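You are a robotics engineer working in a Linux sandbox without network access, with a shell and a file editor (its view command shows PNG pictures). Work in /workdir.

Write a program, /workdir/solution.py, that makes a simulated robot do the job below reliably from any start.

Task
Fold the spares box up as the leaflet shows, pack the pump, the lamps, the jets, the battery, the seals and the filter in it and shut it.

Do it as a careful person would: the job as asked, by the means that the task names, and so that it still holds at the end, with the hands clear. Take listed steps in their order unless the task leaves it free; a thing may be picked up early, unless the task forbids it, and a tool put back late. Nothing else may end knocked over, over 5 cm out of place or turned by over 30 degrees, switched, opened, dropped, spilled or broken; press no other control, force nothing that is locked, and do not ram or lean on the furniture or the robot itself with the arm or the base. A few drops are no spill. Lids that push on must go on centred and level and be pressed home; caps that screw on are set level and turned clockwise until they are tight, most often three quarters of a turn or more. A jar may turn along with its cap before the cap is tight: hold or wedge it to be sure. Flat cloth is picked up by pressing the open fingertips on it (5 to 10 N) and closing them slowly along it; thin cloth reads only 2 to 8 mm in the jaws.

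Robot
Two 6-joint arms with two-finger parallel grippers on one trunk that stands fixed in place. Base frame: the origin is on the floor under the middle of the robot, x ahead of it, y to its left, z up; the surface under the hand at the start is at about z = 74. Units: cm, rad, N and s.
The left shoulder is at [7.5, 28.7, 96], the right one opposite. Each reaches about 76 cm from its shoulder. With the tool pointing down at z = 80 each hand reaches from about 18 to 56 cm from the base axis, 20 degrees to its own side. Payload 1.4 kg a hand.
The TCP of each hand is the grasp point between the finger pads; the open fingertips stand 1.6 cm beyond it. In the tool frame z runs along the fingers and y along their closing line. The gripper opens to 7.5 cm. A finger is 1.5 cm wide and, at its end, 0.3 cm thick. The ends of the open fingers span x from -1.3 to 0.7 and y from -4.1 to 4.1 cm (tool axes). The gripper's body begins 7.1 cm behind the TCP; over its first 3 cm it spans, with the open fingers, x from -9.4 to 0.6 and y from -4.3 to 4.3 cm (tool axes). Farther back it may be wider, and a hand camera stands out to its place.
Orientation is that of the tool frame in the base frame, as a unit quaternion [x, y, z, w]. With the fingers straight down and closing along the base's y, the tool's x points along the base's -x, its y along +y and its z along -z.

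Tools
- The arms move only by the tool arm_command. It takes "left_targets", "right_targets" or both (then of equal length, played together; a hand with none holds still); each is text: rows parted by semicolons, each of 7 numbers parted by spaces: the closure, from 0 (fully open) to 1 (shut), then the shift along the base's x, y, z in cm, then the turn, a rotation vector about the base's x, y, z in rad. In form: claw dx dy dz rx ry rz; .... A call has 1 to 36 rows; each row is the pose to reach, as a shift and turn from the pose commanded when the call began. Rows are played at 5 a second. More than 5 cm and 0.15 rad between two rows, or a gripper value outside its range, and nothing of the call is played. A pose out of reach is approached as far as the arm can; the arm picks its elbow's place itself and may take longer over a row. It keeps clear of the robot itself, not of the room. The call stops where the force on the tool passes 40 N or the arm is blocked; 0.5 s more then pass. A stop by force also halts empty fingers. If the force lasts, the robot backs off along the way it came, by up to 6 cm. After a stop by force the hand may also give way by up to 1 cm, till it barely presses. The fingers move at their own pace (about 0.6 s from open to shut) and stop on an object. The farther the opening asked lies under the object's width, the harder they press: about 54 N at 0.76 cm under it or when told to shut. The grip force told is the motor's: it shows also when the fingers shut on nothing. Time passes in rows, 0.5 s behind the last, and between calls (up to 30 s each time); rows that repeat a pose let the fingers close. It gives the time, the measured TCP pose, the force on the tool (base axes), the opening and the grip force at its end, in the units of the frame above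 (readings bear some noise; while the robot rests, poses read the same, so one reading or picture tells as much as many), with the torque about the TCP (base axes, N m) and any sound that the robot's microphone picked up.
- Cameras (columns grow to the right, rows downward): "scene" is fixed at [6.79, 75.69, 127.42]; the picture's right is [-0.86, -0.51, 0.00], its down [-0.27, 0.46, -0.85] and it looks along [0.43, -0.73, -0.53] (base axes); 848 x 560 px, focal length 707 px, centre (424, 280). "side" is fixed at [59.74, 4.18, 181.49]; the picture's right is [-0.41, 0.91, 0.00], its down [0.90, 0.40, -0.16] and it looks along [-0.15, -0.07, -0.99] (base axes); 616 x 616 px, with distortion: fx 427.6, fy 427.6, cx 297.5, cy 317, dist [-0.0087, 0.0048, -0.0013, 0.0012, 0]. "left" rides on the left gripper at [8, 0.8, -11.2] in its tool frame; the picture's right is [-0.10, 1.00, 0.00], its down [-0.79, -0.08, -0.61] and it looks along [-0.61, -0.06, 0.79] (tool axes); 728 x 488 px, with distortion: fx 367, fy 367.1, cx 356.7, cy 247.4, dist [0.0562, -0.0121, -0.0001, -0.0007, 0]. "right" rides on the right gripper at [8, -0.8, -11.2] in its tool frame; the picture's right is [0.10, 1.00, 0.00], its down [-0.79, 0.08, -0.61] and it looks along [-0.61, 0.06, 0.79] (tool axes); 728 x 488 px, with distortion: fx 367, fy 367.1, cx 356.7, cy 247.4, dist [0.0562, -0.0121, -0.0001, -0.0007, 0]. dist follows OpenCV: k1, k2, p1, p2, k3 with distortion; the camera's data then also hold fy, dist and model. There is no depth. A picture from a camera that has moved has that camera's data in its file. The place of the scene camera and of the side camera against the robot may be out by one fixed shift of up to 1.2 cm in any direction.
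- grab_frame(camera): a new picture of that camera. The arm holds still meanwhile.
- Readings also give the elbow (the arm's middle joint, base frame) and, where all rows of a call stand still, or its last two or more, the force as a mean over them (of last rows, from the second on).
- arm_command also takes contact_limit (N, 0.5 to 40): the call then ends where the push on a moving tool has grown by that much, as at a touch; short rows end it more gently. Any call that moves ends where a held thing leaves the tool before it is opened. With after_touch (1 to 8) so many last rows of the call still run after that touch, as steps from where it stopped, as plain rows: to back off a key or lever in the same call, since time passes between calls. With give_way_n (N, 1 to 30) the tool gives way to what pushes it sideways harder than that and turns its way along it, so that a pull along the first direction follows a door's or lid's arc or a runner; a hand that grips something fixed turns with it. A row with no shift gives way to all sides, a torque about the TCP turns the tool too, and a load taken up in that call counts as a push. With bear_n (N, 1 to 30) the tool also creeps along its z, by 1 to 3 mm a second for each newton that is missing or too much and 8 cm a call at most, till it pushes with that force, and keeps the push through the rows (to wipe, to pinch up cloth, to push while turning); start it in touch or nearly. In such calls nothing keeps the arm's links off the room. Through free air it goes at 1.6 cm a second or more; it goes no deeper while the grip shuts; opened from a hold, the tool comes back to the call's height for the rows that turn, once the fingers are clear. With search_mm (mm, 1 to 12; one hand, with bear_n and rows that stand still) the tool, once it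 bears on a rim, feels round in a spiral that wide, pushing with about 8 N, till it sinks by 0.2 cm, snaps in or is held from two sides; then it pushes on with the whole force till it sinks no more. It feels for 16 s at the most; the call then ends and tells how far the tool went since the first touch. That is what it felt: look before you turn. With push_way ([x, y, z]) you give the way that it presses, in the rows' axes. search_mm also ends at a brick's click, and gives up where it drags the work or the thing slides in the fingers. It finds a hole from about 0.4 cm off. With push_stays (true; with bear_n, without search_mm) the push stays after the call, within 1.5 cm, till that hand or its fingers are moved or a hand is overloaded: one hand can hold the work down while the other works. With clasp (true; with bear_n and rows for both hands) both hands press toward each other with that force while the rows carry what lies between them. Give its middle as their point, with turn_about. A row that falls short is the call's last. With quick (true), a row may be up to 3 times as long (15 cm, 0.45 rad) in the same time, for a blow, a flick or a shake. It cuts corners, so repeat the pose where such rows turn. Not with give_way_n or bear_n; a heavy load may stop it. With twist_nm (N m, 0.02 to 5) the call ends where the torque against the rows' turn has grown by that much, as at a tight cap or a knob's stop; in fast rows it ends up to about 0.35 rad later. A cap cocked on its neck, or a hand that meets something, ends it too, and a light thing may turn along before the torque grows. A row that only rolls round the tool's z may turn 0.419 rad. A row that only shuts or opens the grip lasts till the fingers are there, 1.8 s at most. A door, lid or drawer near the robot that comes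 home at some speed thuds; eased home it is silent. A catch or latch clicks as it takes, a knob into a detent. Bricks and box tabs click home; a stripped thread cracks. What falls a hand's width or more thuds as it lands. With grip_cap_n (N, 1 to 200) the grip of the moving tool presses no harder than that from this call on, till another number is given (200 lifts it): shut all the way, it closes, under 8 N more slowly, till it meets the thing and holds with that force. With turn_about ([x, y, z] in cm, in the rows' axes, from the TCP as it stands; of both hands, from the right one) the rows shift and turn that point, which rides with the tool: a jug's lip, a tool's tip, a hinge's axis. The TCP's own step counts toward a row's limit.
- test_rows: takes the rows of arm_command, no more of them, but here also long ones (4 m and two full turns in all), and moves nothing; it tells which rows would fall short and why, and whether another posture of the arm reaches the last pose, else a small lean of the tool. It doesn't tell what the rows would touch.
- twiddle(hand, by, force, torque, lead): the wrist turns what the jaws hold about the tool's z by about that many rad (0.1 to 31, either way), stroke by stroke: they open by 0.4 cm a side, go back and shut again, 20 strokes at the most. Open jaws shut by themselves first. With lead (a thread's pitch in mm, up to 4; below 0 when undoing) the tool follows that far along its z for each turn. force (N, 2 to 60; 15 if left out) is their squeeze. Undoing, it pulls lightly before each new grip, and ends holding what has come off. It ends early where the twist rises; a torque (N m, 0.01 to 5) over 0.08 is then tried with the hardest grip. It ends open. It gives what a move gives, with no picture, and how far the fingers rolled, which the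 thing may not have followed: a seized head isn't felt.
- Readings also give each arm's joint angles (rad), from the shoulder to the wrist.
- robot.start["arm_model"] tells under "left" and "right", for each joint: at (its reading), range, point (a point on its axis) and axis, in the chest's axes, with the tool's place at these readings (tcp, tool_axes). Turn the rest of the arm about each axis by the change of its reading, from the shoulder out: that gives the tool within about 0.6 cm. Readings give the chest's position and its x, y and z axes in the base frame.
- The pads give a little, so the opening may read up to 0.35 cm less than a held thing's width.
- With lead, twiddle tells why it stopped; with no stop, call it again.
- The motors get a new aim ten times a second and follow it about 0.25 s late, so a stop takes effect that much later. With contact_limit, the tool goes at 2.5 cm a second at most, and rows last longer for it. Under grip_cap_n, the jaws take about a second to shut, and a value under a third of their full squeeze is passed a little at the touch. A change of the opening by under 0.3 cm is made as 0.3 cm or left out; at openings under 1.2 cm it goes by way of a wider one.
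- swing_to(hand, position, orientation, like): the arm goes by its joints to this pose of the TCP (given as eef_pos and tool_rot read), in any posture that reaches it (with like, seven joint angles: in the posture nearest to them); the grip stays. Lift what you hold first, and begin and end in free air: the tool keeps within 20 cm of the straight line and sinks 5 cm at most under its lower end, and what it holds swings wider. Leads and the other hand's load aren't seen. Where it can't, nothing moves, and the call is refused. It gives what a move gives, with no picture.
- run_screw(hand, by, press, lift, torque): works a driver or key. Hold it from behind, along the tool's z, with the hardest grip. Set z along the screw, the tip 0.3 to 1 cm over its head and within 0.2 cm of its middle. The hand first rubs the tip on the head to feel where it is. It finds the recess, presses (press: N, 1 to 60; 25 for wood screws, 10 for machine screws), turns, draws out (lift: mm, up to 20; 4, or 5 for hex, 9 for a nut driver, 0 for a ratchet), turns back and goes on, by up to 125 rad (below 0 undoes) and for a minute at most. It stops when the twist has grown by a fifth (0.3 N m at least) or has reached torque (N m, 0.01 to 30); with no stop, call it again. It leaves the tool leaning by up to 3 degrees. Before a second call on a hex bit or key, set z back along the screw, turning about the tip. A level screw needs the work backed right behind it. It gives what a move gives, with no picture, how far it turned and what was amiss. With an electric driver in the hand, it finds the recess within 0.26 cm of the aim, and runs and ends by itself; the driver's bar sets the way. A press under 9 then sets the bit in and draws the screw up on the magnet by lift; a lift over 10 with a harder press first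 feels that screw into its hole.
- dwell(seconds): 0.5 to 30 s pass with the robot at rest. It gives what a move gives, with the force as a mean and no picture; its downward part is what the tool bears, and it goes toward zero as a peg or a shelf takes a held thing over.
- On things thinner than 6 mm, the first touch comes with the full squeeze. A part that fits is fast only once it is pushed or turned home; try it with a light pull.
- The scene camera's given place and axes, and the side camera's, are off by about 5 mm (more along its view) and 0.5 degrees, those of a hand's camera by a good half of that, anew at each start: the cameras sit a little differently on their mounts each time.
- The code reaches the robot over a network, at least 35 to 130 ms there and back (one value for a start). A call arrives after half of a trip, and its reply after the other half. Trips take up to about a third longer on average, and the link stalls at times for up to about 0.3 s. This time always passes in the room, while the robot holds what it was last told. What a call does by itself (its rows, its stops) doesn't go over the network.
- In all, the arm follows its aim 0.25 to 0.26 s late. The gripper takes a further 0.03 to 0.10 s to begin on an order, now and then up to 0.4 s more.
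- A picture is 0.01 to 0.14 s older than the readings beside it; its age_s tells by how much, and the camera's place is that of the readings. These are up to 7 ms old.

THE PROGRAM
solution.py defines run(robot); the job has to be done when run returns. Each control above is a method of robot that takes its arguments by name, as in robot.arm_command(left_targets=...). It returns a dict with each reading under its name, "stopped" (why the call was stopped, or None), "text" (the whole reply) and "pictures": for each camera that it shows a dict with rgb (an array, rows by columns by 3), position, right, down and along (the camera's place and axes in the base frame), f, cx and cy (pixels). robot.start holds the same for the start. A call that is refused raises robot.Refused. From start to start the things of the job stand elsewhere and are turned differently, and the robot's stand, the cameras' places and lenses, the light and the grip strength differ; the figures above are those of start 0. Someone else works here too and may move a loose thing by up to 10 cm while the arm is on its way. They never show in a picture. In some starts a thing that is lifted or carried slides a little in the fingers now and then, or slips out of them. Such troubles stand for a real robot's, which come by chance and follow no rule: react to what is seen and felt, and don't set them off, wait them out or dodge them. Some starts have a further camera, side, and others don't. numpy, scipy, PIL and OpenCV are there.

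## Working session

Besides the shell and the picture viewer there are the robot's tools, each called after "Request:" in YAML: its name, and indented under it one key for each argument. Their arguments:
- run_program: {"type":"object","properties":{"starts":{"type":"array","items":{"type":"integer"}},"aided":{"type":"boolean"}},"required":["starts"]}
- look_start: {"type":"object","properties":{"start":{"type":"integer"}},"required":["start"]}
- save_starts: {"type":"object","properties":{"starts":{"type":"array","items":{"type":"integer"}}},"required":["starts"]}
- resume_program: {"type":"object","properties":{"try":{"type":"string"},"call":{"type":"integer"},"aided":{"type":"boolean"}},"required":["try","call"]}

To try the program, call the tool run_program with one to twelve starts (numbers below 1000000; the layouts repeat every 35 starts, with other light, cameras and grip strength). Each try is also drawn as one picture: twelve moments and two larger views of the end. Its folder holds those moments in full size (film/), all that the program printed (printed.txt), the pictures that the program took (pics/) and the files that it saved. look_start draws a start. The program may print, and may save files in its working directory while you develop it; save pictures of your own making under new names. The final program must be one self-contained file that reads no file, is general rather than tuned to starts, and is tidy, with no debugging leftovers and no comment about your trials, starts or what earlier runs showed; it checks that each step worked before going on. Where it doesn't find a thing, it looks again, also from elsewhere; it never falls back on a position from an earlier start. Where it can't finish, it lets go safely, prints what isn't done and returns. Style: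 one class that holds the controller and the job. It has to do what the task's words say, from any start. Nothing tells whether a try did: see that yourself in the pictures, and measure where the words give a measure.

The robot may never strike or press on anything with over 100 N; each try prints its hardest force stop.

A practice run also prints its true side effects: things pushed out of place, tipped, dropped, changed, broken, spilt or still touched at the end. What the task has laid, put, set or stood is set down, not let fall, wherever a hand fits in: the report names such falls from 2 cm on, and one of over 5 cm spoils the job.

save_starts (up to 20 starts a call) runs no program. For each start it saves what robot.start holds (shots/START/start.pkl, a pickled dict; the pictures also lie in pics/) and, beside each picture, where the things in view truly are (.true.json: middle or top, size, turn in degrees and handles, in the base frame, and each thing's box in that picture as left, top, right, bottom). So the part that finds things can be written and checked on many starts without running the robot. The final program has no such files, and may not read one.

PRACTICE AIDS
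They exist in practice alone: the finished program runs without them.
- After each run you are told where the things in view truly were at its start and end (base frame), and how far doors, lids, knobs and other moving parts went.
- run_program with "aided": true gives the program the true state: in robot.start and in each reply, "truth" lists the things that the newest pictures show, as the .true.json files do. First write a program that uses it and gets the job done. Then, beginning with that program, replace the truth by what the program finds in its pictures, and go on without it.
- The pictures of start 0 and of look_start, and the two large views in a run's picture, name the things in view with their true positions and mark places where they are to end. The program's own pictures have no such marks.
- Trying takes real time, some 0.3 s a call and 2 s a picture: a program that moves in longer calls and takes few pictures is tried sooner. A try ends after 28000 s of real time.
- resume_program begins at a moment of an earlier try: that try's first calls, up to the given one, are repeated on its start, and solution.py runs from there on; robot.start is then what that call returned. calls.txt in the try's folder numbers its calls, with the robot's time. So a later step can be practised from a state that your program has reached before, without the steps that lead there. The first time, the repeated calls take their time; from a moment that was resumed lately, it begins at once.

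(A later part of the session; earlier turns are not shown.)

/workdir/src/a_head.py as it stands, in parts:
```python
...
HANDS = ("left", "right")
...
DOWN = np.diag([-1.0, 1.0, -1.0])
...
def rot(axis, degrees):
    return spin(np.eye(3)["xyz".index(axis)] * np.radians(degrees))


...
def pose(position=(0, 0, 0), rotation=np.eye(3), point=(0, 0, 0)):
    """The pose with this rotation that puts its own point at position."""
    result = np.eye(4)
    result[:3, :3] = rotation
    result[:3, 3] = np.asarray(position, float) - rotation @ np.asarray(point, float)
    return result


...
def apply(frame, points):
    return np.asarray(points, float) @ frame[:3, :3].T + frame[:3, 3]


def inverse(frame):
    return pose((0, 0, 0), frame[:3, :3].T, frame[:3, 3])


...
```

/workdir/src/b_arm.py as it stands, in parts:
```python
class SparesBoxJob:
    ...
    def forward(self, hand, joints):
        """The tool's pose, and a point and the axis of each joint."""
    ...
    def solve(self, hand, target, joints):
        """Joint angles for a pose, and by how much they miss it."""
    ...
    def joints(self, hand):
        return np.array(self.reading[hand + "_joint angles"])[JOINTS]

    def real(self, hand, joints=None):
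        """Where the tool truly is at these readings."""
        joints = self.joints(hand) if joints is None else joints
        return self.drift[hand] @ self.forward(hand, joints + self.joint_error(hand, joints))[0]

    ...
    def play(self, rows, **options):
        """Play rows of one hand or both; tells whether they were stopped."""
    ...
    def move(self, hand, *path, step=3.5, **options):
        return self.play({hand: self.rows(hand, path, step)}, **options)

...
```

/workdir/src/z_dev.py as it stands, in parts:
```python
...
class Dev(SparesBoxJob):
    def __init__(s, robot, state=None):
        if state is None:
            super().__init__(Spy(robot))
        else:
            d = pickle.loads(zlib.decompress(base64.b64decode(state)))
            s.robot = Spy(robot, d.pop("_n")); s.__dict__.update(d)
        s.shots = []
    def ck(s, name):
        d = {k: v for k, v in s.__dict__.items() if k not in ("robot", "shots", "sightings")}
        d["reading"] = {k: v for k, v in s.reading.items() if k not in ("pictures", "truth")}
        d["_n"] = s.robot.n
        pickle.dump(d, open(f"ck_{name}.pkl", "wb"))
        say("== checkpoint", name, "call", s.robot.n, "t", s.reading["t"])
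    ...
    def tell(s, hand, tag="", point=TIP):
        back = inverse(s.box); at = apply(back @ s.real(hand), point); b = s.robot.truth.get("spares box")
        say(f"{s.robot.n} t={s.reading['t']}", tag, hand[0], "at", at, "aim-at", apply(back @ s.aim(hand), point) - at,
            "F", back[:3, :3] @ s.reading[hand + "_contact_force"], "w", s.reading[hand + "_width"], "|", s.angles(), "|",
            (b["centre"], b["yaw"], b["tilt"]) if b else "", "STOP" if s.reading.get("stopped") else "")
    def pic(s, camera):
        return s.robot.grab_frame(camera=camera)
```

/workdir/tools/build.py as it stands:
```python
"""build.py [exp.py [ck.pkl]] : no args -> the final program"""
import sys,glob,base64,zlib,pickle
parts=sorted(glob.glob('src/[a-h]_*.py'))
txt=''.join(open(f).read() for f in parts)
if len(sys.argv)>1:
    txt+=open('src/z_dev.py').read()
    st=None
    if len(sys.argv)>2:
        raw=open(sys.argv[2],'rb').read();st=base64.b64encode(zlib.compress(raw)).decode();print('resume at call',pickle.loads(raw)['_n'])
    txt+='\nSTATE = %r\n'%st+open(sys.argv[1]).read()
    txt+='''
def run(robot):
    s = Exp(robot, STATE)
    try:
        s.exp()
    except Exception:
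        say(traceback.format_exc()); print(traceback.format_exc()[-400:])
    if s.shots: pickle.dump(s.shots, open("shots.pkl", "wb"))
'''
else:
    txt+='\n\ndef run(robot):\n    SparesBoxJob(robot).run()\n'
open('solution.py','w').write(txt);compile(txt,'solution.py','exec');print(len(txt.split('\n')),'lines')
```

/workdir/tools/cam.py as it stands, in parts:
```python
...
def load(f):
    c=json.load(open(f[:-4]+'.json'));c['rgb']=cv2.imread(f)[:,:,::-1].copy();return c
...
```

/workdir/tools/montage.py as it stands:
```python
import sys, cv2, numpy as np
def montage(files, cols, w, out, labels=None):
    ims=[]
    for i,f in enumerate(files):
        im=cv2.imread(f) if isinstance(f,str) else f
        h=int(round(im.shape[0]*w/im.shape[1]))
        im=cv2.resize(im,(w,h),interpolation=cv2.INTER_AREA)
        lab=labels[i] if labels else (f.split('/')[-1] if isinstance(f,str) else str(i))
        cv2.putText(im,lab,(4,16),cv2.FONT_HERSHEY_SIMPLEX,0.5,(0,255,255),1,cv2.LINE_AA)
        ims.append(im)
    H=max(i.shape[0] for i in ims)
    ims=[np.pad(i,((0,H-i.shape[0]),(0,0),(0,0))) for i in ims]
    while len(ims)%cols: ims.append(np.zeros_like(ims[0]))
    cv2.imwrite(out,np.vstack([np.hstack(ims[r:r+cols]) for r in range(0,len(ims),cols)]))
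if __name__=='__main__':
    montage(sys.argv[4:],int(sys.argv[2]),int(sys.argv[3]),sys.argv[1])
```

```bash
cd /workdir; cat runs/010_start10/dbg.txt | cut -c1-200; ls runs/010_start10/pics
```

```text
[35.25  1.5  74.  ] -9.0
scene True
right False
left True
side True
right True
right True
right False
right True
right True
right True
right True
[0.08 0.14 0.1  0.78 0.64 0.85 0.5  1.29 1.16]
left True
left True
left True
left True
left True
left True
left True
[0.12 0.62 0.14 0.72 0.68 0.76 0.62 1.51 1.09 0.57 0.76 0.48 0.66 1.25 1.54 0.39]
[34.72  1.07 74.  ] -8.8 {'left': array([-0.25, -0.77, -0.34,  0.81, -0.75,  0.87,  0.48,  0.49,  1.5 ]), 'right': array([ 0.85, -0.18,  0.8 , -1.  ,  1.61, -0.51, -0.28,  0.05,  0.81])}
== checkpoint cal call 31 t 42.7
32 t=46.5  l at [0.2  5.16 2.27] aim-at [-0.2  -0.16 -0.27] F [0.4  0.06 1.8 ] w 0.0 |  | ([34.9, 1.3, 74.1], -9.0, 0) 
33 t=47.9 touch l at [0.03 4.97 1.12] aim-at [-0.04  0.03 -0.02] F [-0.33 -0.46  0.7 ] w 0.0 |  | ([34.9, 1.3, 74.1], -9.0, 0) STOP
34 t=49.3 press l at [-0.03  4.94  0.9 ] aim-at [ 0.02  0.06 -1.8 ] F [-4.81  4.92 17.4 ] w 0.0 |  | ([34.9, 1.3, 74.1], -9.0, 0) 
== checkpoint held call 34 t 49.3
35 t=53.0  r at [16.54 -3.94  2.94] aim-at [ 0.26 -0.06  0.06] F [-2.42 -1.99  0.5 ] w 7.49 |  | ([34.9, 1.3, 74.1], -9.0, 0) 
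38 t=54.3 touch r at [16.7  -3.83  2.58] aim-at [ 0.1  -0.17 -0.03] F [ 0.77  0.93 -0.5 ] w 7.49 |  | ([34.9, 1.3, 74.1], -9.0, 0) STOP
39 t=55.5 in r at [15.6  -4.11  2.13] aim-at [0.4  0.11 0.25] F [-0.42 -0.57  0.  ] w 7.49 |  | ([34.9, 1.3, 74.1], -9.0, 0) 
40 t=56.4 in r at [15.27 -4.04  2.25] aim-at [0.23 0.04 0.13] F [ 0.33  0.46 -0.4 ] w 7.49 |  | ([34.9, 1.3, 74.1], -9.0, 0) 
41 t=57.4 in r at [14.83 -4.18  2.23] aim-at [0.17 0.18 0.15] F [1.32 0.   0.3 ] w 7.49 |  | ([34.9, 1.3, 74.1], -9.0, 0) 
42 t=58.4 in r at [14.25 -3.93  2.25] aim-at [ 0.25 -0.07  0.13] F [ 0.83  0.53 -0.3 ] w 7.49 |  | ([34.9, 1.3, 74.1], -9.0, 0) 
43 t=59.3 in r at [13.89 -4.02  2.25] aim-at [0.11 0.02 0.14] F [2.9  2.17 0.1 ] w 7.49 |  | ([34.9, 1.3, 74.1], -9.0, 0) 
45 t=60.4 a5 r at [13.83 -3.94  2.39] aim-at [ 0.3  -0.06  0.38] F [-2.65 -1.83  0.8 ] w 7.49 |  | ([34.9, 1.3, 74.1], -9.0, 0) 
46 t=61.3 a10 r at [13.78 -3.98  2.71] aim-at [ 0.31 -0.02  0.44] F [ 0.48  0.18 -0.7 ] w 7.49 |  | ([34.9, 1.3, 74.1], -9.0, 0) 
47 t=62.3 a15 r at [13.91 -3.88  3.38] aim-at [ 0.1  -0.12  0.14] F [-0.02  0.1  -0.8 ] w 7.49 |  | ([34.9, 1.3, 74.1], -9.0, 0) 
48 t=63.2 a20 r at [13.87 -3.79  3.91] aim-at [ 0.04 -0.21 -0.02] F [3.02 1.38 0.1 ] w 7.49 |  | ([34.9, 1.3, 74.1], -9.0, 0) 
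49 t=63.2 pic r at [13.87 -3.79  3.91] aim-at [ 0.04 -0.21 -0.02] F [3.02 1.38 0.1 ] w 7.49 |  | ([34.9, 1.3, 74.1], -9.0, 0) 
50 t=64.5 a30 r at [13.5  -3.89  4.51] aim-at [ 0.11 -0.11  0.08] F [ 1.42  0.62 -0.4 ] w 7.49 |  | ([34.9, 1.3, 74.1], -9.0, 0) 
51 t=65.8 a45 r at [12.91 -3.68  5.49] aim-at [ 0.07 -0.32  0.01] F [ 1.3  0.1 -1. ] w 7.49 |  | ([34.9, 1.3, 74.1], -9.0, 0) 
52 t=67.2 a60 r at [11.9  -3.86  6.03] aim-at [ 0.25 -0.14  0.16] F [ 1.14  0.48 -0.7 ] w 7.49 |  | ([34.9, 1.3, 74.1], -9.0, 0) 
53 t=68.6 a75 r at [11.07 -3.85  6.7 ] aim-at [ 0.12 -0.15 -0.07] F [ 2.07 -0.29  0.3 ] w 7.49 |  | ([34.9, 1.3, 74.1], -9.0, 0) 
54 t=69.9 a90 r at [ 9.92 -3.91  6.77] aim-at [ 0.23 -0.09  0.01] F [ 1.14  0.48 -0.3 ] w 7.49 |  | ([34.9, 1.3, 74.1], -9.0, 0) 
55 t=69.9 pic r at [ 9.92 -3.91  6.77] aim-at [ 0.23 -0.09  0.01] F [ 1.14  0.48 -0.3 ] w 7.49 |  | ([34.9, 1.3, 74.1], -9.0, 0) 
56 t=71.2 a100 r at [ 9.38 -4.    6.7 ] aim-at [ 0.07 -0.    0.01] F [0.3  0.65 0.  ] w 7.49 |  | ([34.9, 1.3, 74.1], -9.0, 0) 
57 t=72.3 a110 r at [ 8.57 -3.94  6.47] aim-at [ 0.21 -0.07  0.05] F [ 1.83  0.59 -0.3 ] w 7.49 |  | ([34.9, 1.3, 74.1], -9.0, 0) 
58 t=73.5 a120 r at [ 8.01 -3.94  6.13] aim-at [ 0.14 -0.06  0.06] F [0.78 0.22 0.4 ] w 7.49 |  | ([34.9, 1.3, 74.1], -9.0, 0) 
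59 t=73.5 pic r at [ 8.01 -3.94  6.13] aim-at [ 0.14 -0.06  0.06] F [0.78 0.22 0.4 ] w 7.49 |  | ([34.9, 1.3, 74.1], -9.0, 0) 
60 t=76.5 off r at [13.7  -4.14  8.55] aim-at [0.3  0.14 0.45] F [-0.23 -1.15 -1.2 ] w 7.49 |  | ([34.9, 1.3, 74.1], -9.0, 0) 
62 t=76.5  r at [13.7  -4.14  8.55] aim-at [0.3  0.14 0.45] F [-0.23 -1.15 -1.2 ] w 7.49 |  | ([34.9, 1.3, 74.1], -9.0, 0) 
64 t=87.2  r at [13.76 -4.1   8.65] aim-at [0.24 0.1  0.35] F [ 0.74  1.13 -0.5 ] w 7.49 |  | ([34.9, 1.3, 74.1], -9.0, 0) 
000_left.json
000_left.png
000_right.json
000_right.png
000_scene.json
000_scene.png
000_side.json
000_side.png
004_right.json
004_right.png
006_right.json
006_right.png
008_right.json
008_right.png
011_right.json
011_right.png
013_right.json
013_right.png
015_right.json
015_right.png
018_right.json
018_right.png
022_left.json
022_left.png
024_left.json
024_left.png
026_left.json
026_left.png
029_left.json
029_left.png
031_left.json
031_left.png
033_left.json
033_left.png
036_left.json
036_left.png
044_right.json
044_right.png
045_scene.json
045_scene.png
053_right.json
053_right.png
058_right.json
058_right.png
066_right.json
066_right.png
070_right.json
070_right.png
073_right.json
073_right.png
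074_scene.json
074_scene.png
077_right.json
077_right.png
```

```bash
cd /workdir; cat > exp/x2.py <<'E'
class Exp(Dev):
    def exp(s):
        B=s.box
        h='right';Y=-4
        RR=rot('y',8)@rot('z',90)@rot('y',-25)@DOWN
        pt=(0,-3.75,1.5)
        P=lambda *p:B@pose(p,RR,pt)
        s.move(h,P(14,Y-8,12),P(16.8,Y,3));s.tell(h,'',pt)
        s.move(h,P(16.8,Y,-0.5),step=0.7);s.tell(h,'touch',pt)
        z=apply(inverse(B)@s.real(h),pt)[2]-0.3
        for x in [16,15.5,15,14.5,14]:
            s.move(h,P(x,Y,z),step=0.3);s.tell(h,'in',pt)
        s.pic(h)
        for a in [5,10,15,20,30,45,60,75,90,100,110,120]:
            r=4.0;t=np.radians(a)
            s.move(h,P(10.15+r*np.cos(t),Y,z+r*np.sin(t)*1.1),step=0.3);s.tell(h,'a%d'%a,pt)
            if a in(20,90,120): s.pic(h);s.tell(h,'pic',pt)
        s.move(h,P(13,Y,4),P(14,Y,9),step=1);s.tell(h,'off',pt);s.pic(h);s.pic('scene');s.tell(h,'',pt)
        s.reading=s.robot.dwell(seconds=10);s.pic(h);s.tell(h,'',pt)
E
python3 tools/build.py exp/x2.py runs/010_start10/ck_held.pkl
```

```text
resume at call 34
715 lines
```

Request:
resume_program:
  try: "runs/010_start10"
  call: 34
  aided: true

```text
start 10: the program ran to its end; ended at 88 s after 28 calls; force stops 0; side effects: spares box is still touched; picture: runs/011_start10/film.png
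truly, at the start (base frame, cm): spares box middle [34.9, 1.3, 74.1], turned -9.0 degrees; pump middle [64.8, 42.1, 75.0], turned -92.0 degrees; spares box inside top [34.9, 1.5, 74.3], turned -9.0 degrees; lamps middle [21.8, 36.0, 74.8], turned 100.0 degrees; jets middle [48.6, 41.2, 74.9], turned -56.0 degrees; battery middle [47.7, -23.5, 75.0], turned -49.0 degrees; seals middle [22.6, -26.4, 74.8], turned 124.0 degrees; filter middle [32.2, -39.1, 75.0], turned -131.0 degrees; spares box left back ear middle [23.9, 13.9, 74.1], turned to 0.0 degrees (shut 90.0, open 0.0); spares box back wall middle [36.5, 12.0, 74.1], turned to -0.0 degrees (shut 90.0, open 0.0); spares box left lid wing middle [26.5, 24.3, 74.1], turned to 0.0 degrees (shut 90.0, open 0.0); spares box lid middle [38.1, 22.2, 74.1], turned to 0.0 degrees (shut 90.0, open 0.0); spares box left side middle [22.2, 3.3, 74.1], turned to 0.0 degrees (shut 90.0, open 0.0); spares box lid flap middle [39.6, 32.0, 74.1], turned to 0.0 degrees (shut 90.0, open 0.0); spares box right back ear middle [49.2, 10.0, 74.1], turned to 0.0 degrees (shut 90.0, open 0.0); spares box right lid wing middle [49.7, 20.8, 74.1], turned to 0.0 degrees (shut 90.0, open 0.0)
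truly, at the end (base frame, cm): spares box middle [34.9, 1.3, 74.1], turned -9.0 degrees; pump middle [64.8, 42.1, 75.0], turned -92.0 degrees; spares box inside top [35.0, 1.4, 74.3], turned -9.0 degrees; lamps middle [21.8, 36.0, 74.8], turned 100.0 degrees; jets middle [48.6, 41.2, 74.9], turned -56.0 degrees; battery middle [47.7, -23.5, 75.0], turned -49.0 degrees; seals middle [22.6, -26.4, 74.8], turned 124.0 degrees; filter middle [32.2, -39.1, 75.0], turned -131.0 degrees; spares box back wall middle [36.6, 12.0, 74.1], turned to 0.1 degrees (shut 90.0, open 0.0); spares box right side middle [47.6, -0.7, 74.2], turned to 1.1 degrees (shut 90.0, open 0.0); spares box right front ear middle [45.9, -11.3, 74.2], turned to -0.0 degrees (shut 90.0, open 0.0); spares box left back ear middle [23.9, 13.8, 74.2], turned to 0.1 degrees (shut 90.0, open 0.0); spares box left side middle [22.3, 3.2, 74.2], turned to 0.1 degrees (shut 90.0, open 0.0); spares box right back ear middle [49.2, 10.0, 74.2], turned to 0.1 degrees (shut 90.0, open 0.0); spares box lid middle [38.1, 22.2, 74.2], turned to -0.1 degrees (shut 90.0, open 0.0); spares box front wall middle [33.3, -9.4, 74.2], turned to -0.0 degrees (shut 90.0, open 0.0)
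truly, parts that move: spares box left back ear turns from 90 (shut) to 0 (open) degrees: 0 at the start, 0 to 0.1 on the way, 0.1 at the end; spares box back wall turns from 90 (shut) to 0 (open) degrees: -0 at the start, -0 to 0.1 on the way, 0.1 at the end; spares box left lid wing turns from 90 (shut) to 0 (open) degrees: 0 at the start, 0 to 0 on the way, 0 at the end; spares box lid turns from 90 (shut) to 0 (open) degrees: 0 at the start, -0.1 to 0 on the way, -0.1 at the end; spares box left side turns from 90 (shut) to 0 (open) degrees: 0 at the start, 0 to 0.1 on the way, 0.1 at the end; spares box lid flap turns from 90 (shut) to 0 (open) degrees: 0 at the start, 0 to 0 on the way, 0 at the end; spares box right back ear turns from 90 (shut) to 0 (open) degrees: 0 at the start, 0 to 0.1 on the way, 0.1 at the end; spares box right lid wing turns from 90 (shut) to 0 (open) degrees: 0 at the start, 0 to 0 on the way, 0 at the end
```

```bash
cd /workdir; cat runs/011_start10/dbg.txt | cut -c1-200; ls runs/011_start10/pics/*.png; python3 tools/montage.py tmp/m.png 2 728 $(ls runs/011_start10/pics/*right.png | tail -6| head -4)
```

```text
35 t=53.0  r at [16.6  -3.9   2.95] aim-at [ 0.2  -0.1   0.05] F [-1.15 -1.09 -0.3 ] w 7.49 |  | ([34.9, 1.3, 74.1], -9.0, 0) 
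36 t=54.8 touch r at [16.68 -3.85  0.45] aim-at [ 0.12 -0.15 -0.95] F [-1.85 -2.41  3.6 ] w 7.49 |  | ([34.9, 1.3, 74.1], -9.0, 0) 
37 t=56.2 in r at [16.61 -3.81  0.5 ] aim-at [-0.6  -0.19 -0.35] F [1.58 0.24 1.3 ] w 7.49 |  | ([34.9, 1.3, 74.1], -9.0, 0) 
38 t=57.1 in r at [16.55 -3.71  0.56] aim-at [-1.05 -0.29 -0.41] F [3.64 1.98 1.1 ] w 7.49 |  | ([34.9, 1.3, 74.1], -9.0, 0) 
39 t=58.1 in r at [16.24 -3.74  0.54] aim-at [-1.24 -0.26 -0.39] F [3.02 0.77 1.3 ] w 7.49 |  | ([34.9, 1.3, 74.1], -9.0, 0) 
40 t=59.1 in r at [15.78 -3.73  0.47] aim-at [-1.28 -0.27 -0.32] F [ 2.25 -0.16  1.6 ] w 7.49 |  | ([34.9, 1.3, 74.1], -9.0, 0) 
41 t=60.1 in r at [15.41 -3.76  0.47] aim-at [-1.41 -0.24 -0.32] F [ 1.84 -0.12  2.1 ] w 7.49 |  | ([34.9, 1.3, 74.1], -9.0, 0) 
43 t=61.1 a5 r at [15.37 -3.79  0.49] aim-at [-1.23 -0.21  0.04] F [0.28 0.14 1.  ] w 7.49 |  | ([34.9, 1.3, 74.1], -9.0, 0) 
44 t=62.1 a10 r at [15.32 -3.82  0.57] aim-at [-1.23 -0.18  0.35] F [ 0.74  0.42 -0.5 ] w 7.49 |  | ([34.9, 1.3, 74.1], -9.0, 0) 
45 t=63.1 a15 r at [15.31 -3.83  0.95] aim-at [-1.29 -0.17  0.34] F [ 1.64 -0.15 -1.4 ] w 7.49 | S+=3 | ([34.9, 1.3, 74.1], -9.0, 0) 
46 t=64.0 a20 r at [14.26 -4.    1.19] aim-at [-0.35 -0.    0.46] F [ 1.19  0.79 -0.3 ] w 7.49 | S+=1 | ([34.9, 1.3, 74.1], -9.0, 0) 
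47 t=64.0 pic r at [14.26 -4.    1.19] aim-at [-0.35 -0.    0.46] F [ 1.19  0.79 -0.3 ] w 7.49 | S+=1 | ([34.9, 1.3, 74.1], -9.0, 0) 
48 t=65.3 a30 r at [13.77 -4.13  1.8 ] aim-at [-0.15  0.13  0.55] F [ 0.75 -0.29 -0.2 ] w 7.49 | S+=1 | ([34.9, 1.3, 74.1], -9.0, 0) 
49 t=66.7 a45 r at [13.18 -4.04  2.76] aim-at [-0.2   0.04  0.5 ] F [ 1.3  0.1 -1.1] w 7.49 | S+=1 | ([34.9, 1.3, 74.1], -9.0, 0) 
50 t=68.0 a60 r at [12.22 -4.19  3.34] aim-at [-0.07  0.19  0.62] F [0.84 0.43 0.8 ] w 7.49 | S+=1 | ([34.9, 1.3, 74.1], -9.0, 0) 
51 t=69.4 a75 r at [11.29 -4.21  4.02] aim-at [-0.1   0.21  0.38] F [ 1.39  0.82 -0.3 ] w 7.49 | S+=1 | ([34.9, 1.3, 74.1], -9.0, 0) 
52 t=70.8 a90 r at [10.18 -4.14  4.16] aim-at [-0.03  0.14  0.39] F [ 1.36  1.02 -0.1 ] w 7.49 | S+=1 | ([34.9, 1.3, 74.1], -9.0, 0) 
53 t=70.8 pic r at [10.18 -4.14  4.16] aim-at [-0.03  0.14  0.39] F [ 1.36  1.02 -0.1 ] w 7.49 | S+=1 | ([34.9, 1.3, 74.1], -9.0, 0) 
54 t=72.0 a100 r at [ 9.48 -4.19  4.06] aim-at [-0.03  0.19  0.43] F [2.28 0.96 0.1 ] w 7.49 | S+=1 | ([34.9, 1.3, 74.1], -9.0, 0) 
55 t=73.2 a110 r at [ 8.67 -4.05  3.88] aim-at [0.11 0.05 0.4 ] F [ 1.89  0.19 -0.2 ] w 7.49 | S+=1 | ([34.9, 1.3, 74.1], -9.0, 0) 
56 t=74.3 a120 r at [ 8.17 -4.01  3.52] aim-at [-0.02  0.01  0.44] F [ 1.59  0.85 -0.9 ] w 7.49 | S+=1 | ([34.9, 1.3, 74.1], -9.0, 0) 
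57 t=74.3 pic r at [ 8.17 -4.01  3.52] aim-at [-0.02  0.01  0.44] F [ 1.59  0.85 -0.9 ] w 7.49 | S+=1 | ([34.9, 1.3, 74.1], -9.0, 0) 
58 t=77.2 off r at [13.92 -4.07  8.34] aim-at [0.08 0.07 0.66] F [-0.78 -0.83 -0.7 ] w 7.49 | S+=1 | ([34.9, 1.3, 74.1], -9.0, 0) 
60 t=77.2  r at [13.92 -4.07  8.34] aim-at [0.08 0.07 0.66] F [-0.78 -0.83 -0.7 ] w 7.49 | S+=1 | ([34.9, 1.3, 74.1], -9.0, 0) 
62 t=87.9  r at [13.94 -4.06  8.34] aim-at [0.06 0.06 0.66] F [-0.15  0.99 -0.4 ] w 7.49 | S+=1 | ([34.9, 1.3, 74.1], -9.0, 0) 
runs/011_start10/pics/052_right.png
runs/011_start10/pics/058_right.png
runs/011_start10/pics/065_right.png
runs/011_start10/pics/069_right.png
runs/011_start10/pics/072_right.png
runs/011_start10/pics/073_scene.png
runs/011_start10/pics/076_right.png
```

View /workdir/tmp/m.png

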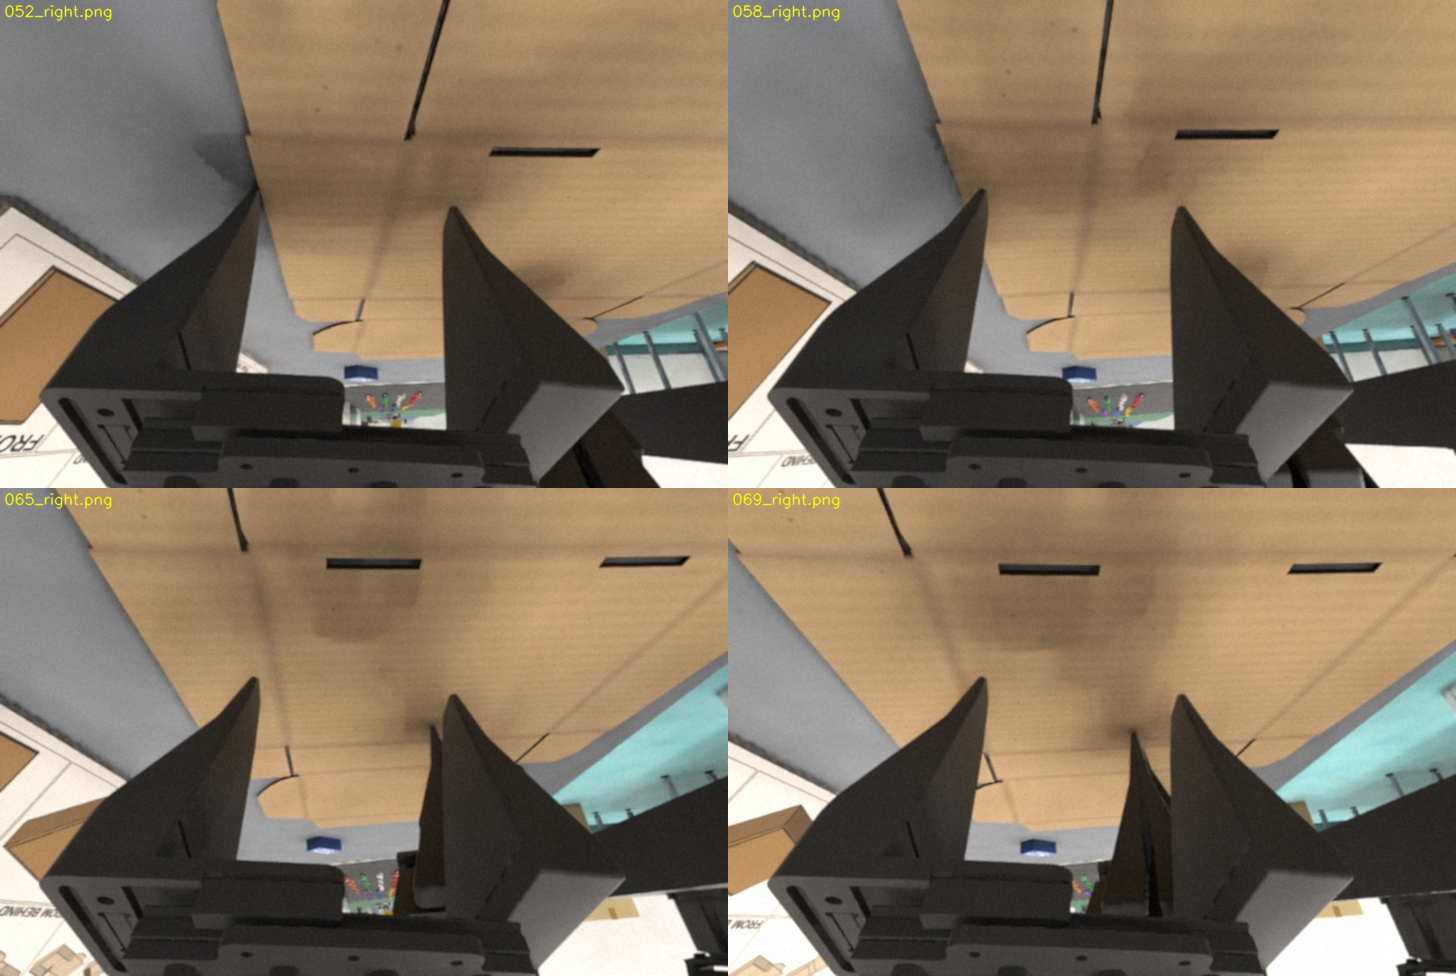

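```bash
cd /workdir; python3 - <<'E'
s=open('src/z_dev.py').read()
s=s.replace("    def pic(s, camera):","""    def play(s, rows, **o):
        r = super().play(rows, **o)
        for h in HANDS:
            q = s.joints(h)
            s.stiff.append((h, s.solve(h, s.command[h], q)[0], q, s.reading[h + "_contact_force"], s.reading[h + "_moment"], s.forward(h, q), r))
        return r
    def pic(s, camera):""")
s=s.replace("s.shots = []","s.shots = []; s.stiff = []").replace('("robot", "shots", "sightings")','("robot", "shots", "sightings", "stiff")')
open('src/z_dev.py','w').write(s)
s=open('tools/build.py').read()
s=s.replace("    if s.shots:","    pickle.dump(s.stiff, open('stiff.pkl', 'wb'))\n    if s.shots:")
open('tools/build.py','w').write(s)
E
cat > exp/x2.py <<'E'
class Exp(Dev):
    def exp(s):
        B=s.box
        h='right';Y=-4
        RR=rot('y',20)@rot('z',90)@rot('y',-20)@DOWN
        pt=(0,-3.75,1.5)
        P=lambda *p:B@pose(p,RR,pt)
        s.move(h,P(14,Y-8,12),P(16.5,Y,3));s.tell(h,'',pt)
        s.move(h,P(16.5,Y,-0.5),step=0.7);s.tell(h,'touch',pt)
        z=apply(inverse(B)@s.real(h),pt)[2]-0.3
        for x in [15,14,13,12]:
            s.move(h,P(x,Y,z),step=0.5);s.tell(h,'in',pt)
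        s.pic(h)
        for dz in [.4,.8,1.2,1.6,2,2.4,2.8]:
            s.move(h,P(12,Y,z+dz),step=0.3);s.tell(h,'up',pt)
        s.pic(h)
        for a in [60,75,90,100,110,120]:
            r=3.5;t=np.radians(a)
            s.move(h,P(10.15+r*np.cos(t),Y,z+r*np.sin(t)),step=0.3);s.tell(h,'a%d'%a,pt)
            if a in(20,90,120): s.pic(h);s.tell(h,'pic',pt)
        s.move(h,P(13,Y,4),P(14,Y,9),step=1);s.tell(h,'off',pt);s.pic(h);s.pic('scene');s.tell(h,'',pt)
        s.reading=s.robot.dwell(seconds=10);s.pic(h);s.tell(h,'',pt)
E
python3 tools/build.py exp/x2.py runs/010_start10/ck_held.pkl
```

```text
resume at call 34
725 lines
```

Request:
resume_program:
  try: "runs/010_start10"
  call: 34
  aided: true

```text
start 10: the program ran to its end; ended at 87 s after 28 calls; force stops 0; side effects: spares box is still touched; picture: runs/012_start10/film.png
truly, at the start (base frame, cm): spares box middle [34.9, 1.3, 74.1], turned -9.0 degrees; pump middle [64.8, 42.1, 75.0], turned -92.0 degrees; spares box inside top [34.9, 1.5, 74.3], turned -9.0 degrees; lamps middle [21.8, 36.0, 74.8], turned 100.0 degrees; jets middle [48.6, 41.2, 74.9], turned -56.0 degrees; battery middle [47.7, -23.5, 75.0], turned -49.0 degrees; seals middle [22.6, -26.4, 74.8], turned 124.0 degrees; filter middle [32.2, -39.1, 75.0], turned -131.0 degrees; spares box left back ear middle [23.9, 13.9, 74.1], turned to 0.0 degrees (shut 90.0, open 0.0); spares box back wall middle [36.5, 12.0, 74.1], turned to -0.0 degrees (shut 90.0, open 0.0); spares box left lid wing middle [26.5, 24.3, 74.1], turned to 0.0 degrees (shut 90.0, open 0.0); spares box lid middle [38.1, 22.2, 74.1], turned to 0.0 degrees (shut 90.0, open 0.0); spares box left side middle [22.2, 3.3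, 74.1], turned to 0.0 degrees (shut 90.0, open 0.0); spares box lid flap middle [39.6, 32.0, 74.1], turned to 0.0 degrees (shut 90.0, open 0.0); spares box right back ear middle [49.2, 10.0, 74.1], turned to 0.0 degrees (shut 90.0, open 0.0); spares box right lid wing middle [49.7, 20.8, 74.1], turned to 0.0 degrees (shut 90.0, open 0.0)
truly, at the end (base frame, cm): spares box middle [34.9, 1.3, 74.1], turned -9.0 degrees; pump middle [64.8, 42.1, 75.0], turned -92.0 degrees; spares box inside top [34.9, 1.4, 74.3], turned -9.0 degrees; lamps middle [21.8, 36.0, 74.8], turned 100.0 degrees; jets middle [48.6, 41.2, 74.9], turned -56.0 degrees; battery middle [47.7, -23.5, 75.0], turned -49.0 degrees; seals middle [22.6, -26.4, 74.8], turned 124.0 degrees; filter middle [32.2, -39.1, 75.0], turned -131.0 degrees; spares box back wall middle [36.6, 12.0, 74.1], turned to 0.1 degrees (shut 90.0, open 0.0); spares box right side middle [47.6, -0.7, 74.2], turned to 0.5 degrees (shut 90.0, open 0.0); spares box right front ear middle [45.9, -11.3, 74.2], turned to -0.0 degrees (shut 90.0, open 0.0); spares box left back ear middle [23.9, 13.9, 74.2], turned to 0.1 degrees (shut 90.0, open 0.0); spares box left side middle [22.3, 3.2, 74.2], turned to 0.1 degrees (shut 90.0, open 0.0); spares box right back ear middle [49.2, 10.0, 74.2], turned to 0.1 degrees (shut 90.0, open 0.0); spares box lid middle [38.1, 22.2, 74.2], turned to -0.1 degrees (shut 90.0, open 0.0); spares box front wall middle [33.3, -9.4, 74.2], turned to -0.0 degrees (shut 90.0, open 0.0)
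truly, parts that move: spares box left back ear turns from 90 (shut) to 0 (open) degrees: 0 at the start, 0 to 0.1 on the way, 0.1 at the end; spares box back wall turns from 90 (shut) to 0 (open) degrees: -0 at the start, -0 to 0.1 on the way, 0.1 at the end; spares box left lid wing turns from 90 (shut) to 0 (open) degrees: 0 at the start, 0 to 0 on the way, 0 at the end; spares box lid turns from 90 (shut) to 0 (open) degrees: 0 at the start, -0.1 to 0 on the way, -0.1 at the end; spares box left side turns from 90 (shut) to 0 (open) degrees: 0 at the start, 0 to 0.1 on the way, 0.1 at the end; spares box lid flap turns from 90 (shut) to 0 (open) degrees: 0 at the start, 0 to 0 on the way, 0 at the end; spares box right back ear turns from 90 (shut) to 0 (open) degrees: 0 at the start, 0 to 0.1 on the way, 0.1 at the end; spares box right lid wing turns from 90 (shut) to 0 (open) degrees: 0 at the start, 0 to 0 on the way, 0 at the end
```

```bash
cd /workdir; R=$(ls -d runs/* | tail -1); cat $R/dbg.txt | cut -c1-200; python3 tools/montage.py tmp/m.png 2 600 $(ls $R/pics/*right.png | tail -6| head -4)
```

```text
35 t=53.0  r at [16.44 -4.03  2.97] aim-at [0.06 0.03 0.03] F [-2.07 -1.64 -0.5 ] w 7.49 |  | ([34.9, 1.3, 74.1], -9.0, 0) 
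36 t=54.8 touch r at [16.53 -3.97  0.52] aim-at [-0.03 -0.03 -1.02] F [-2.65 -1.83  3.1 ] w 7.49 |  | ([34.9, 1.3, 74.1], -9.0, 0) 
37 t=56.2 in r at [16.1  -3.97  0.55] aim-at [-1.1  -0.03 -0.33] F [ 3.28 -0.3   1.1 ] w 7.49 |  | ([34.9, 1.3, 74.1], -9.0, 0) 
38 t=57.4 in r at [15.21 -3.98  0.44] aim-at [-1.21 -0.02 -0.22] F [-1.12 -0.58  0.4 ] w 7.49 |  | ([34.9, 1.3, 74.1], -9.0, 0) 
39 t=58.6 in r at [15.23 -3.9   0.6 ] aim-at [-2.23 -0.1  -0.38] F [ 4.67 -0.09  2.  ] w 7.49 |  | ([34.9, 1.3, 74.1], -9.0, 0) 
40 t=59.8 in r at [15.12 -3.94  0.51] aim-at [-3.12 -0.06 -0.29] F [ 4.84 -1.17  1.5 ] w 7.49 |  | ([34.9, 1.3, 74.1], -9.0, 0) 
42 t=60.8 up r at [15.12 -3.91  0.55] aim-at [-3.12 -0.09  0.07] F [ 4.79 -0.88 -0.2 ] w 7.49 |  | ([34.9, 1.3, 74.1], -9.0, 0) 
43 t=61.8 up r at [15.14 -3.92  0.62] aim-at [-3.14 -0.08  0.4 ] F [ 3.91 -1.72 -0.3 ] w 7.49 | S+=1 | ([34.9, 1.3, 74.1], -9.0, 0) 
44 t=62.8 up r at [15.12 -3.94  0.92] aim-at [-3.12 -0.06  0.5 ] F [ 5.07 -0.73 -1.4 ] w 7.49 | S+=4 | ([34.9, 1.3, 74.1], -9.0, 0) 
45 t=63.7 up r at [15.1  -3.95  1.15] aim-at [-3.1  -0.05  0.67] F [ 4.24 -1.27 -1.7 ] w 7.49 | S+=6 | ([34.9, 1.3, 74.1], -9.0, 0) 
46 t=64.7 up r at [12.33 -4.18  1.65] aim-at [-0.33  0.18  0.57] F [-2.2  -0.85  0.2 ] w 7.49 |  | ([34.9, 1.3, 74.1], -9.0, 0) 
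47 t=65.7 up r at [12.12 -4.34  2.03] aim-at [-0.12  0.34  0.59] F [ 1.04  0.46 -0.5 ] w 7.49 |  | ([34.9, 1.3, 74.1], -9.0, 0) 
48 t=66.6 up r at [12.15 -4.43  2.37] aim-at [-0.15  0.43  0.65] F [-0.26  0.36 -0.7 ] w 7.49 |  | ([34.9, 1.3, 74.1], -9.0, 0) 
50 t=67.5 a60 r at [12.07 -4.15  2.6 ] aim-at [-0.17  0.15  0.65] F [0.86 0.34 0.8 ] w 7.49 |  | ([34.9, 1.3, 74.1], -9.0, 0) 
51 t=68.8 a75 r at [11.04 -4.37  3.18] aim-at [0.01 0.37 0.42] F [-1.6  -1.46  0.2 ] w 7.49 |  | ([34.9, 1.3, 74.1], -9.0, 0) 
52 t=70.2 a90 r at [10.28 -4.38  3.23] aim-at [-0.13  0.38  0.49] F [ 2.64  1.22 -1.1 ] w 7.49 |  | ([34.9, 1.3, 74.1], -9.0, 0) 
53 t=70.2 pic r at [10.28 -4.38  3.23] aim-at [-0.13  0.38  0.49] F [ 2.64  1.22 -1.1 ] w 7.49 |  | ([34.9, 1.3, 74.1], -9.0, 0) 
54 t=71.5 a100 r at [ 9.69 -4.44  3.13] aim-at [-0.15  0.45  0.54] F [ 0.26  0.95 -0.2 ] w 7.49 |  | ([34.9, 1.3, 74.1], -9.0, 0) 
55 t=72.7 a110 r at [ 8.95 -4.38  2.99] aim-at [0.   0.38 0.52] F [ 0.12  0.52 -0.7 ] w 7.49 |  | ([34.9, 1.3, 74.1], -9.0, 0) 
56 t=73.8 a120 r at [ 8.5  -4.35  2.64] aim-at [-0.1   0.35  0.61] F [ 0.97  0.25 -0.1 ] w 7.49 |  | ([34.9, 1.3, 74.1], -9.0, 0) 
57 t=73.8 pic r at [ 8.5  -4.35  2.64] aim-at [-0.1   0.35  0.61] F [ 0.97  0.25 -0.1 ] w 7.49 |  | ([34.9, 1.3, 74.1], -9.0, 0) 
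58 t=76.7 off r at [14.09 -4.03  9.02] aim-at [-0.09  0.03 -0.02] F [-0.9  -0.04 -0.2 ] w 7.49 |  | ([34.9, 1.3, 74.1], -9.0, 0) 
60 t=76.7  r at [14.09 -4.03  9.02] aim-at [-0.09  0.03 -0.02] F [-0.9  -0.04 -0.2 ] w 7.49 |  | ([34.9, 1.3, 74.1], -9.0, 0) 
62 t=87.3  r at [14.09 -4.03  8.92] aim-at [-0.09  0.03  0.08] F [-1.54  0.17  0.5 ] w 7.49 |  | ([34.9, 1.3, 74.1], -9.0, 0) 
```

```bash
cd /workdir; cat > tools/stiff.py <<'E'
import pickle,sys,numpy as np
np.set_printoptions(precision=2,suppress=True,linewidth=200)
D=[];T=[]
for f in sys.argv[1:]:
  for h,qc,q,F,M,(tool,pts,ax),st in pickle.load(open(f,'rb')):
    if st: continue
    tau=np.array([(np.cross((tool[:3,3]-p)/100,F)+np.array(M))@a for p,a in zip(pts,ax)])
    D.append(q-qc);T.append(tau)
D=np.array(D);T=np.array(T)
for k in range(6):
    A=np.c_[D[:,k],np.ones(len(D))];c=np.linalg.lstsq(A,T[:,k],rcond=None)[0]
    print(k,'K',c,'res',(A@c-T[:,k]).std().round(3),'range',np.degrees([D[:,k].min(),D[:,k].max()]),T[:,k].min().round(2),T[:,k].max().round(2))
if len(D)<70:
  for d,t in zip(D,T): print(np.degrees(d),t)
E
python3 tools/stiff.py runs/012_start10/stiff.pkl
```

```text
0 K [85.92 -0.22] res 0.227 range [-1.12  0.38] -1.94 0.41
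1 K [74.12 -0.1 ] res 0.912 range [-3.26  0.5 ] -4.96 0.61
2 K [17.39 -0.58] res 0.418 range [-0.41  5.28] -1.66 0.72
3 K [9.   0.18] res 0.322 range [-6.27  3.34] -0.93 0.98
4 K [12.38 -0.12] res 0.133 range [-0.83  2.91] -0.39 0.69
5 K [16.93 -0.04] res 0.053 range [-0.63  0.63] -0.22 0.22
[-0.15 -3.26 -0.3   3.34 -0.55  0.6 ] [-0.46 -4.71 -0.99  0.53 -0.25  0.15]
[ 0.27 -2.69  5.28 -3.54  0.7   0.34] [0.07 0.61 0.72 0.55 0.1  0.01]
[-0.15 -3.26 -0.3   3.34 -0.55  0.6 ] [-0.34 -4.09 -0.32  0.84 -0.26  0.19]
[ 0.27 -2.28  2.1  -0.72  0.7   0.63] [ 0.11 -0.88  0.15  0.82 -0.03  0.14]
[-0.15 -3.26 -0.3   3.34 -0.6   0.6 ] [-0.17 -4.96 -1.19  0.43 -0.39  0.15]
[-0.28 -1.15  1.27 -2.56  1.12 -0.04] [-1.12 -1.02 -1.01 -0.6   0.34 -0.13]
[-0.15 -3.26 -0.41  3.34 -0.6   0.6 ] [-0.61 -4.49 -0.21  0.98 -0.19  0.22]
[-0.25 -0.95  1.07 -2.74  1.45  0.02] [ 0.14 -0.05  0.18  0.2  -0.02 -0.01]
[-0.2  -3.26 -0.41  3.34 -0.6   0.6 ] [-0.43 -4.8  -0.83  0.66 -0.31  0.18]
[-0.82 -0.55 -0.11 -3.31  1.61 -0.41] [-1.49 -1.67 -1.66 -0.9   0.41 -0.16]
[-0.2  -3.26 -0.41  3.34 -0.6   0.6 ] [-0.44 -4.68 -0.72  0.67 -0.26  0.12]
[-1.12 -0.36 -0.35 -4.54  2.63 -0.63] [-1.94 -1.37 -1.45 -0.82  0.61 -0.18]
[-0.2  -3.26 -0.41  3.34 -0.6   0.6 ] [-0.61 -4.92 -0.74  0.71 -0.23  0.14]
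[-1.01 -0.09 -0.03 -5.25  2.86 -0.63] [-1.79 -0.64 -1.13 -0.89  0.65 -0.22]
[-0.2  -3.26 -0.41  3.34 -0.6   0.6 ] [-0.72 -4.44 -0.25  0.94 -0.11  0.15]
[-1.01  0.17  0.25 -5.85  2.91 -0.63] [-1.83 -0.34 -0.69 -0.58  0.65 -0.17]
[-0.2  -3.14 -0.41  3.34 -0.6   0.6 ] [-0.61 -4.66 -0.39  0.89 -0.21  0.19]
[-1.01  0.26  0.32 -5.94  2.91 -0.63] [-1.82 -0.08 -0.9  -0.93  0.69 -0.22]
[-0.2  -3.14 -0.41  3.34 -0.72  0.6 ] [-0.49 -4.48 -0.38  0.85 -0.24  0.19]
[-1.01  0.33  0.58 -6.27  2.91 -0.63] [-1.78  0.16 -0.59 -0.78  0.68 -0.2 ]
[-0.2  -3.14 -0.41  3.34 -0.72  0.6 ] [-0.42 -4.32 -0.87  0.48 -0.19  0.11]
[ 0.2  -0.01  1.14 -1.86  1.54  0.06] [ 0.41  0.28  0.64  0.51 -0.09  0.06]
[-0.2  -3.14 -0.41  3.34 -0.72  0.6 ] [-0.74 -4.26 -0.6   0.68 -0.14  0.17]
[ 0.2  -0.19  1.56 -1.69  1.54  0.17] [-0.16 -0.01 -0.28 -0.31  0.11 -0.06]
[-0.2  -3.14 -0.41  3.34 -0.72  0.6 ] [-0.29 -4.62 -0.63  0.73 -0.32  0.15]
[ 0.08  0.14  1.07 -1.25  1.54  0.29] [ 0.17  0.26  0.1  -0.07 -0.    0.01]
[-0.2  -3.14 -0.41  3.34 -0.72  0.6 ] [-0.5  -4.32 -0.61  0.66 -0.22  0.19]
[ 0.3   0.27  0.81 -1.48  1.43  0.49] [-0.21 -0.47 -0.42 -0.16  0.02  0.04]
[-0.2  -3.14 -0.41  3.34 -0.72  0.6 ] [-0.38 -4.76 -1.27  0.35 -0.28  0.14]
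[ 0.2   0.08  0.69 -0.55  1.35  0.43] [0.02 0.24 0.61 0.49 0.05 0.06]
[-0.2  -3.14 -0.41  3.34 -0.72  0.6 ] [-0.69 -4.45 -0.62  0.68 -0.13  0.11]
[ 0.09  0.25  0.53 -0.66  1.38  0.23] [-0.44  0.04 -0.64 -0.67  0.19 -0.08]
[-0.2  -3.14 -0.41  3.34 -0.72  0.6 ] [-0.19 -4.54 -0.6   0.74 -0.39  0.2 ]
[ 0.02  0.37  0.44 -0.55  1.4   0.22] [ 0.21 -0.05 -0.22 -0.2  -0.05 -0.01]
[-0.2  -3.14 -0.41  3.34 -0.72  0.6 ] [-0.53 -4.46 -0.58  0.71 -0.19  0.15]
[ 0.19  0.08  0.95 -0.92  1.36  0.38] [ 0.12  0.25  0.04 -0.09  0.03  0.  ]
[-0.2  -3.14 -0.41  3.34 -0.72  0.6 ] [-0.67 -4.34 -0.56  0.7  -0.15  0.14]
[ 0.15  0.5   0.4  -0.67  1.37  0.28] [-0.16 -0.08 -0.26 -0.19  0.1  -0.08]
[-0.2  -3.14 -0.41  3.34 -0.83  0.6 ] [-0.44 -4.5  -0.46  0.83 -0.28  0.22]
[ 0.38 -1.11  1.88 -1.6   1.22  0.53] [ 0.27  0.13  0.19  0.14 -0.02  0.01]
```

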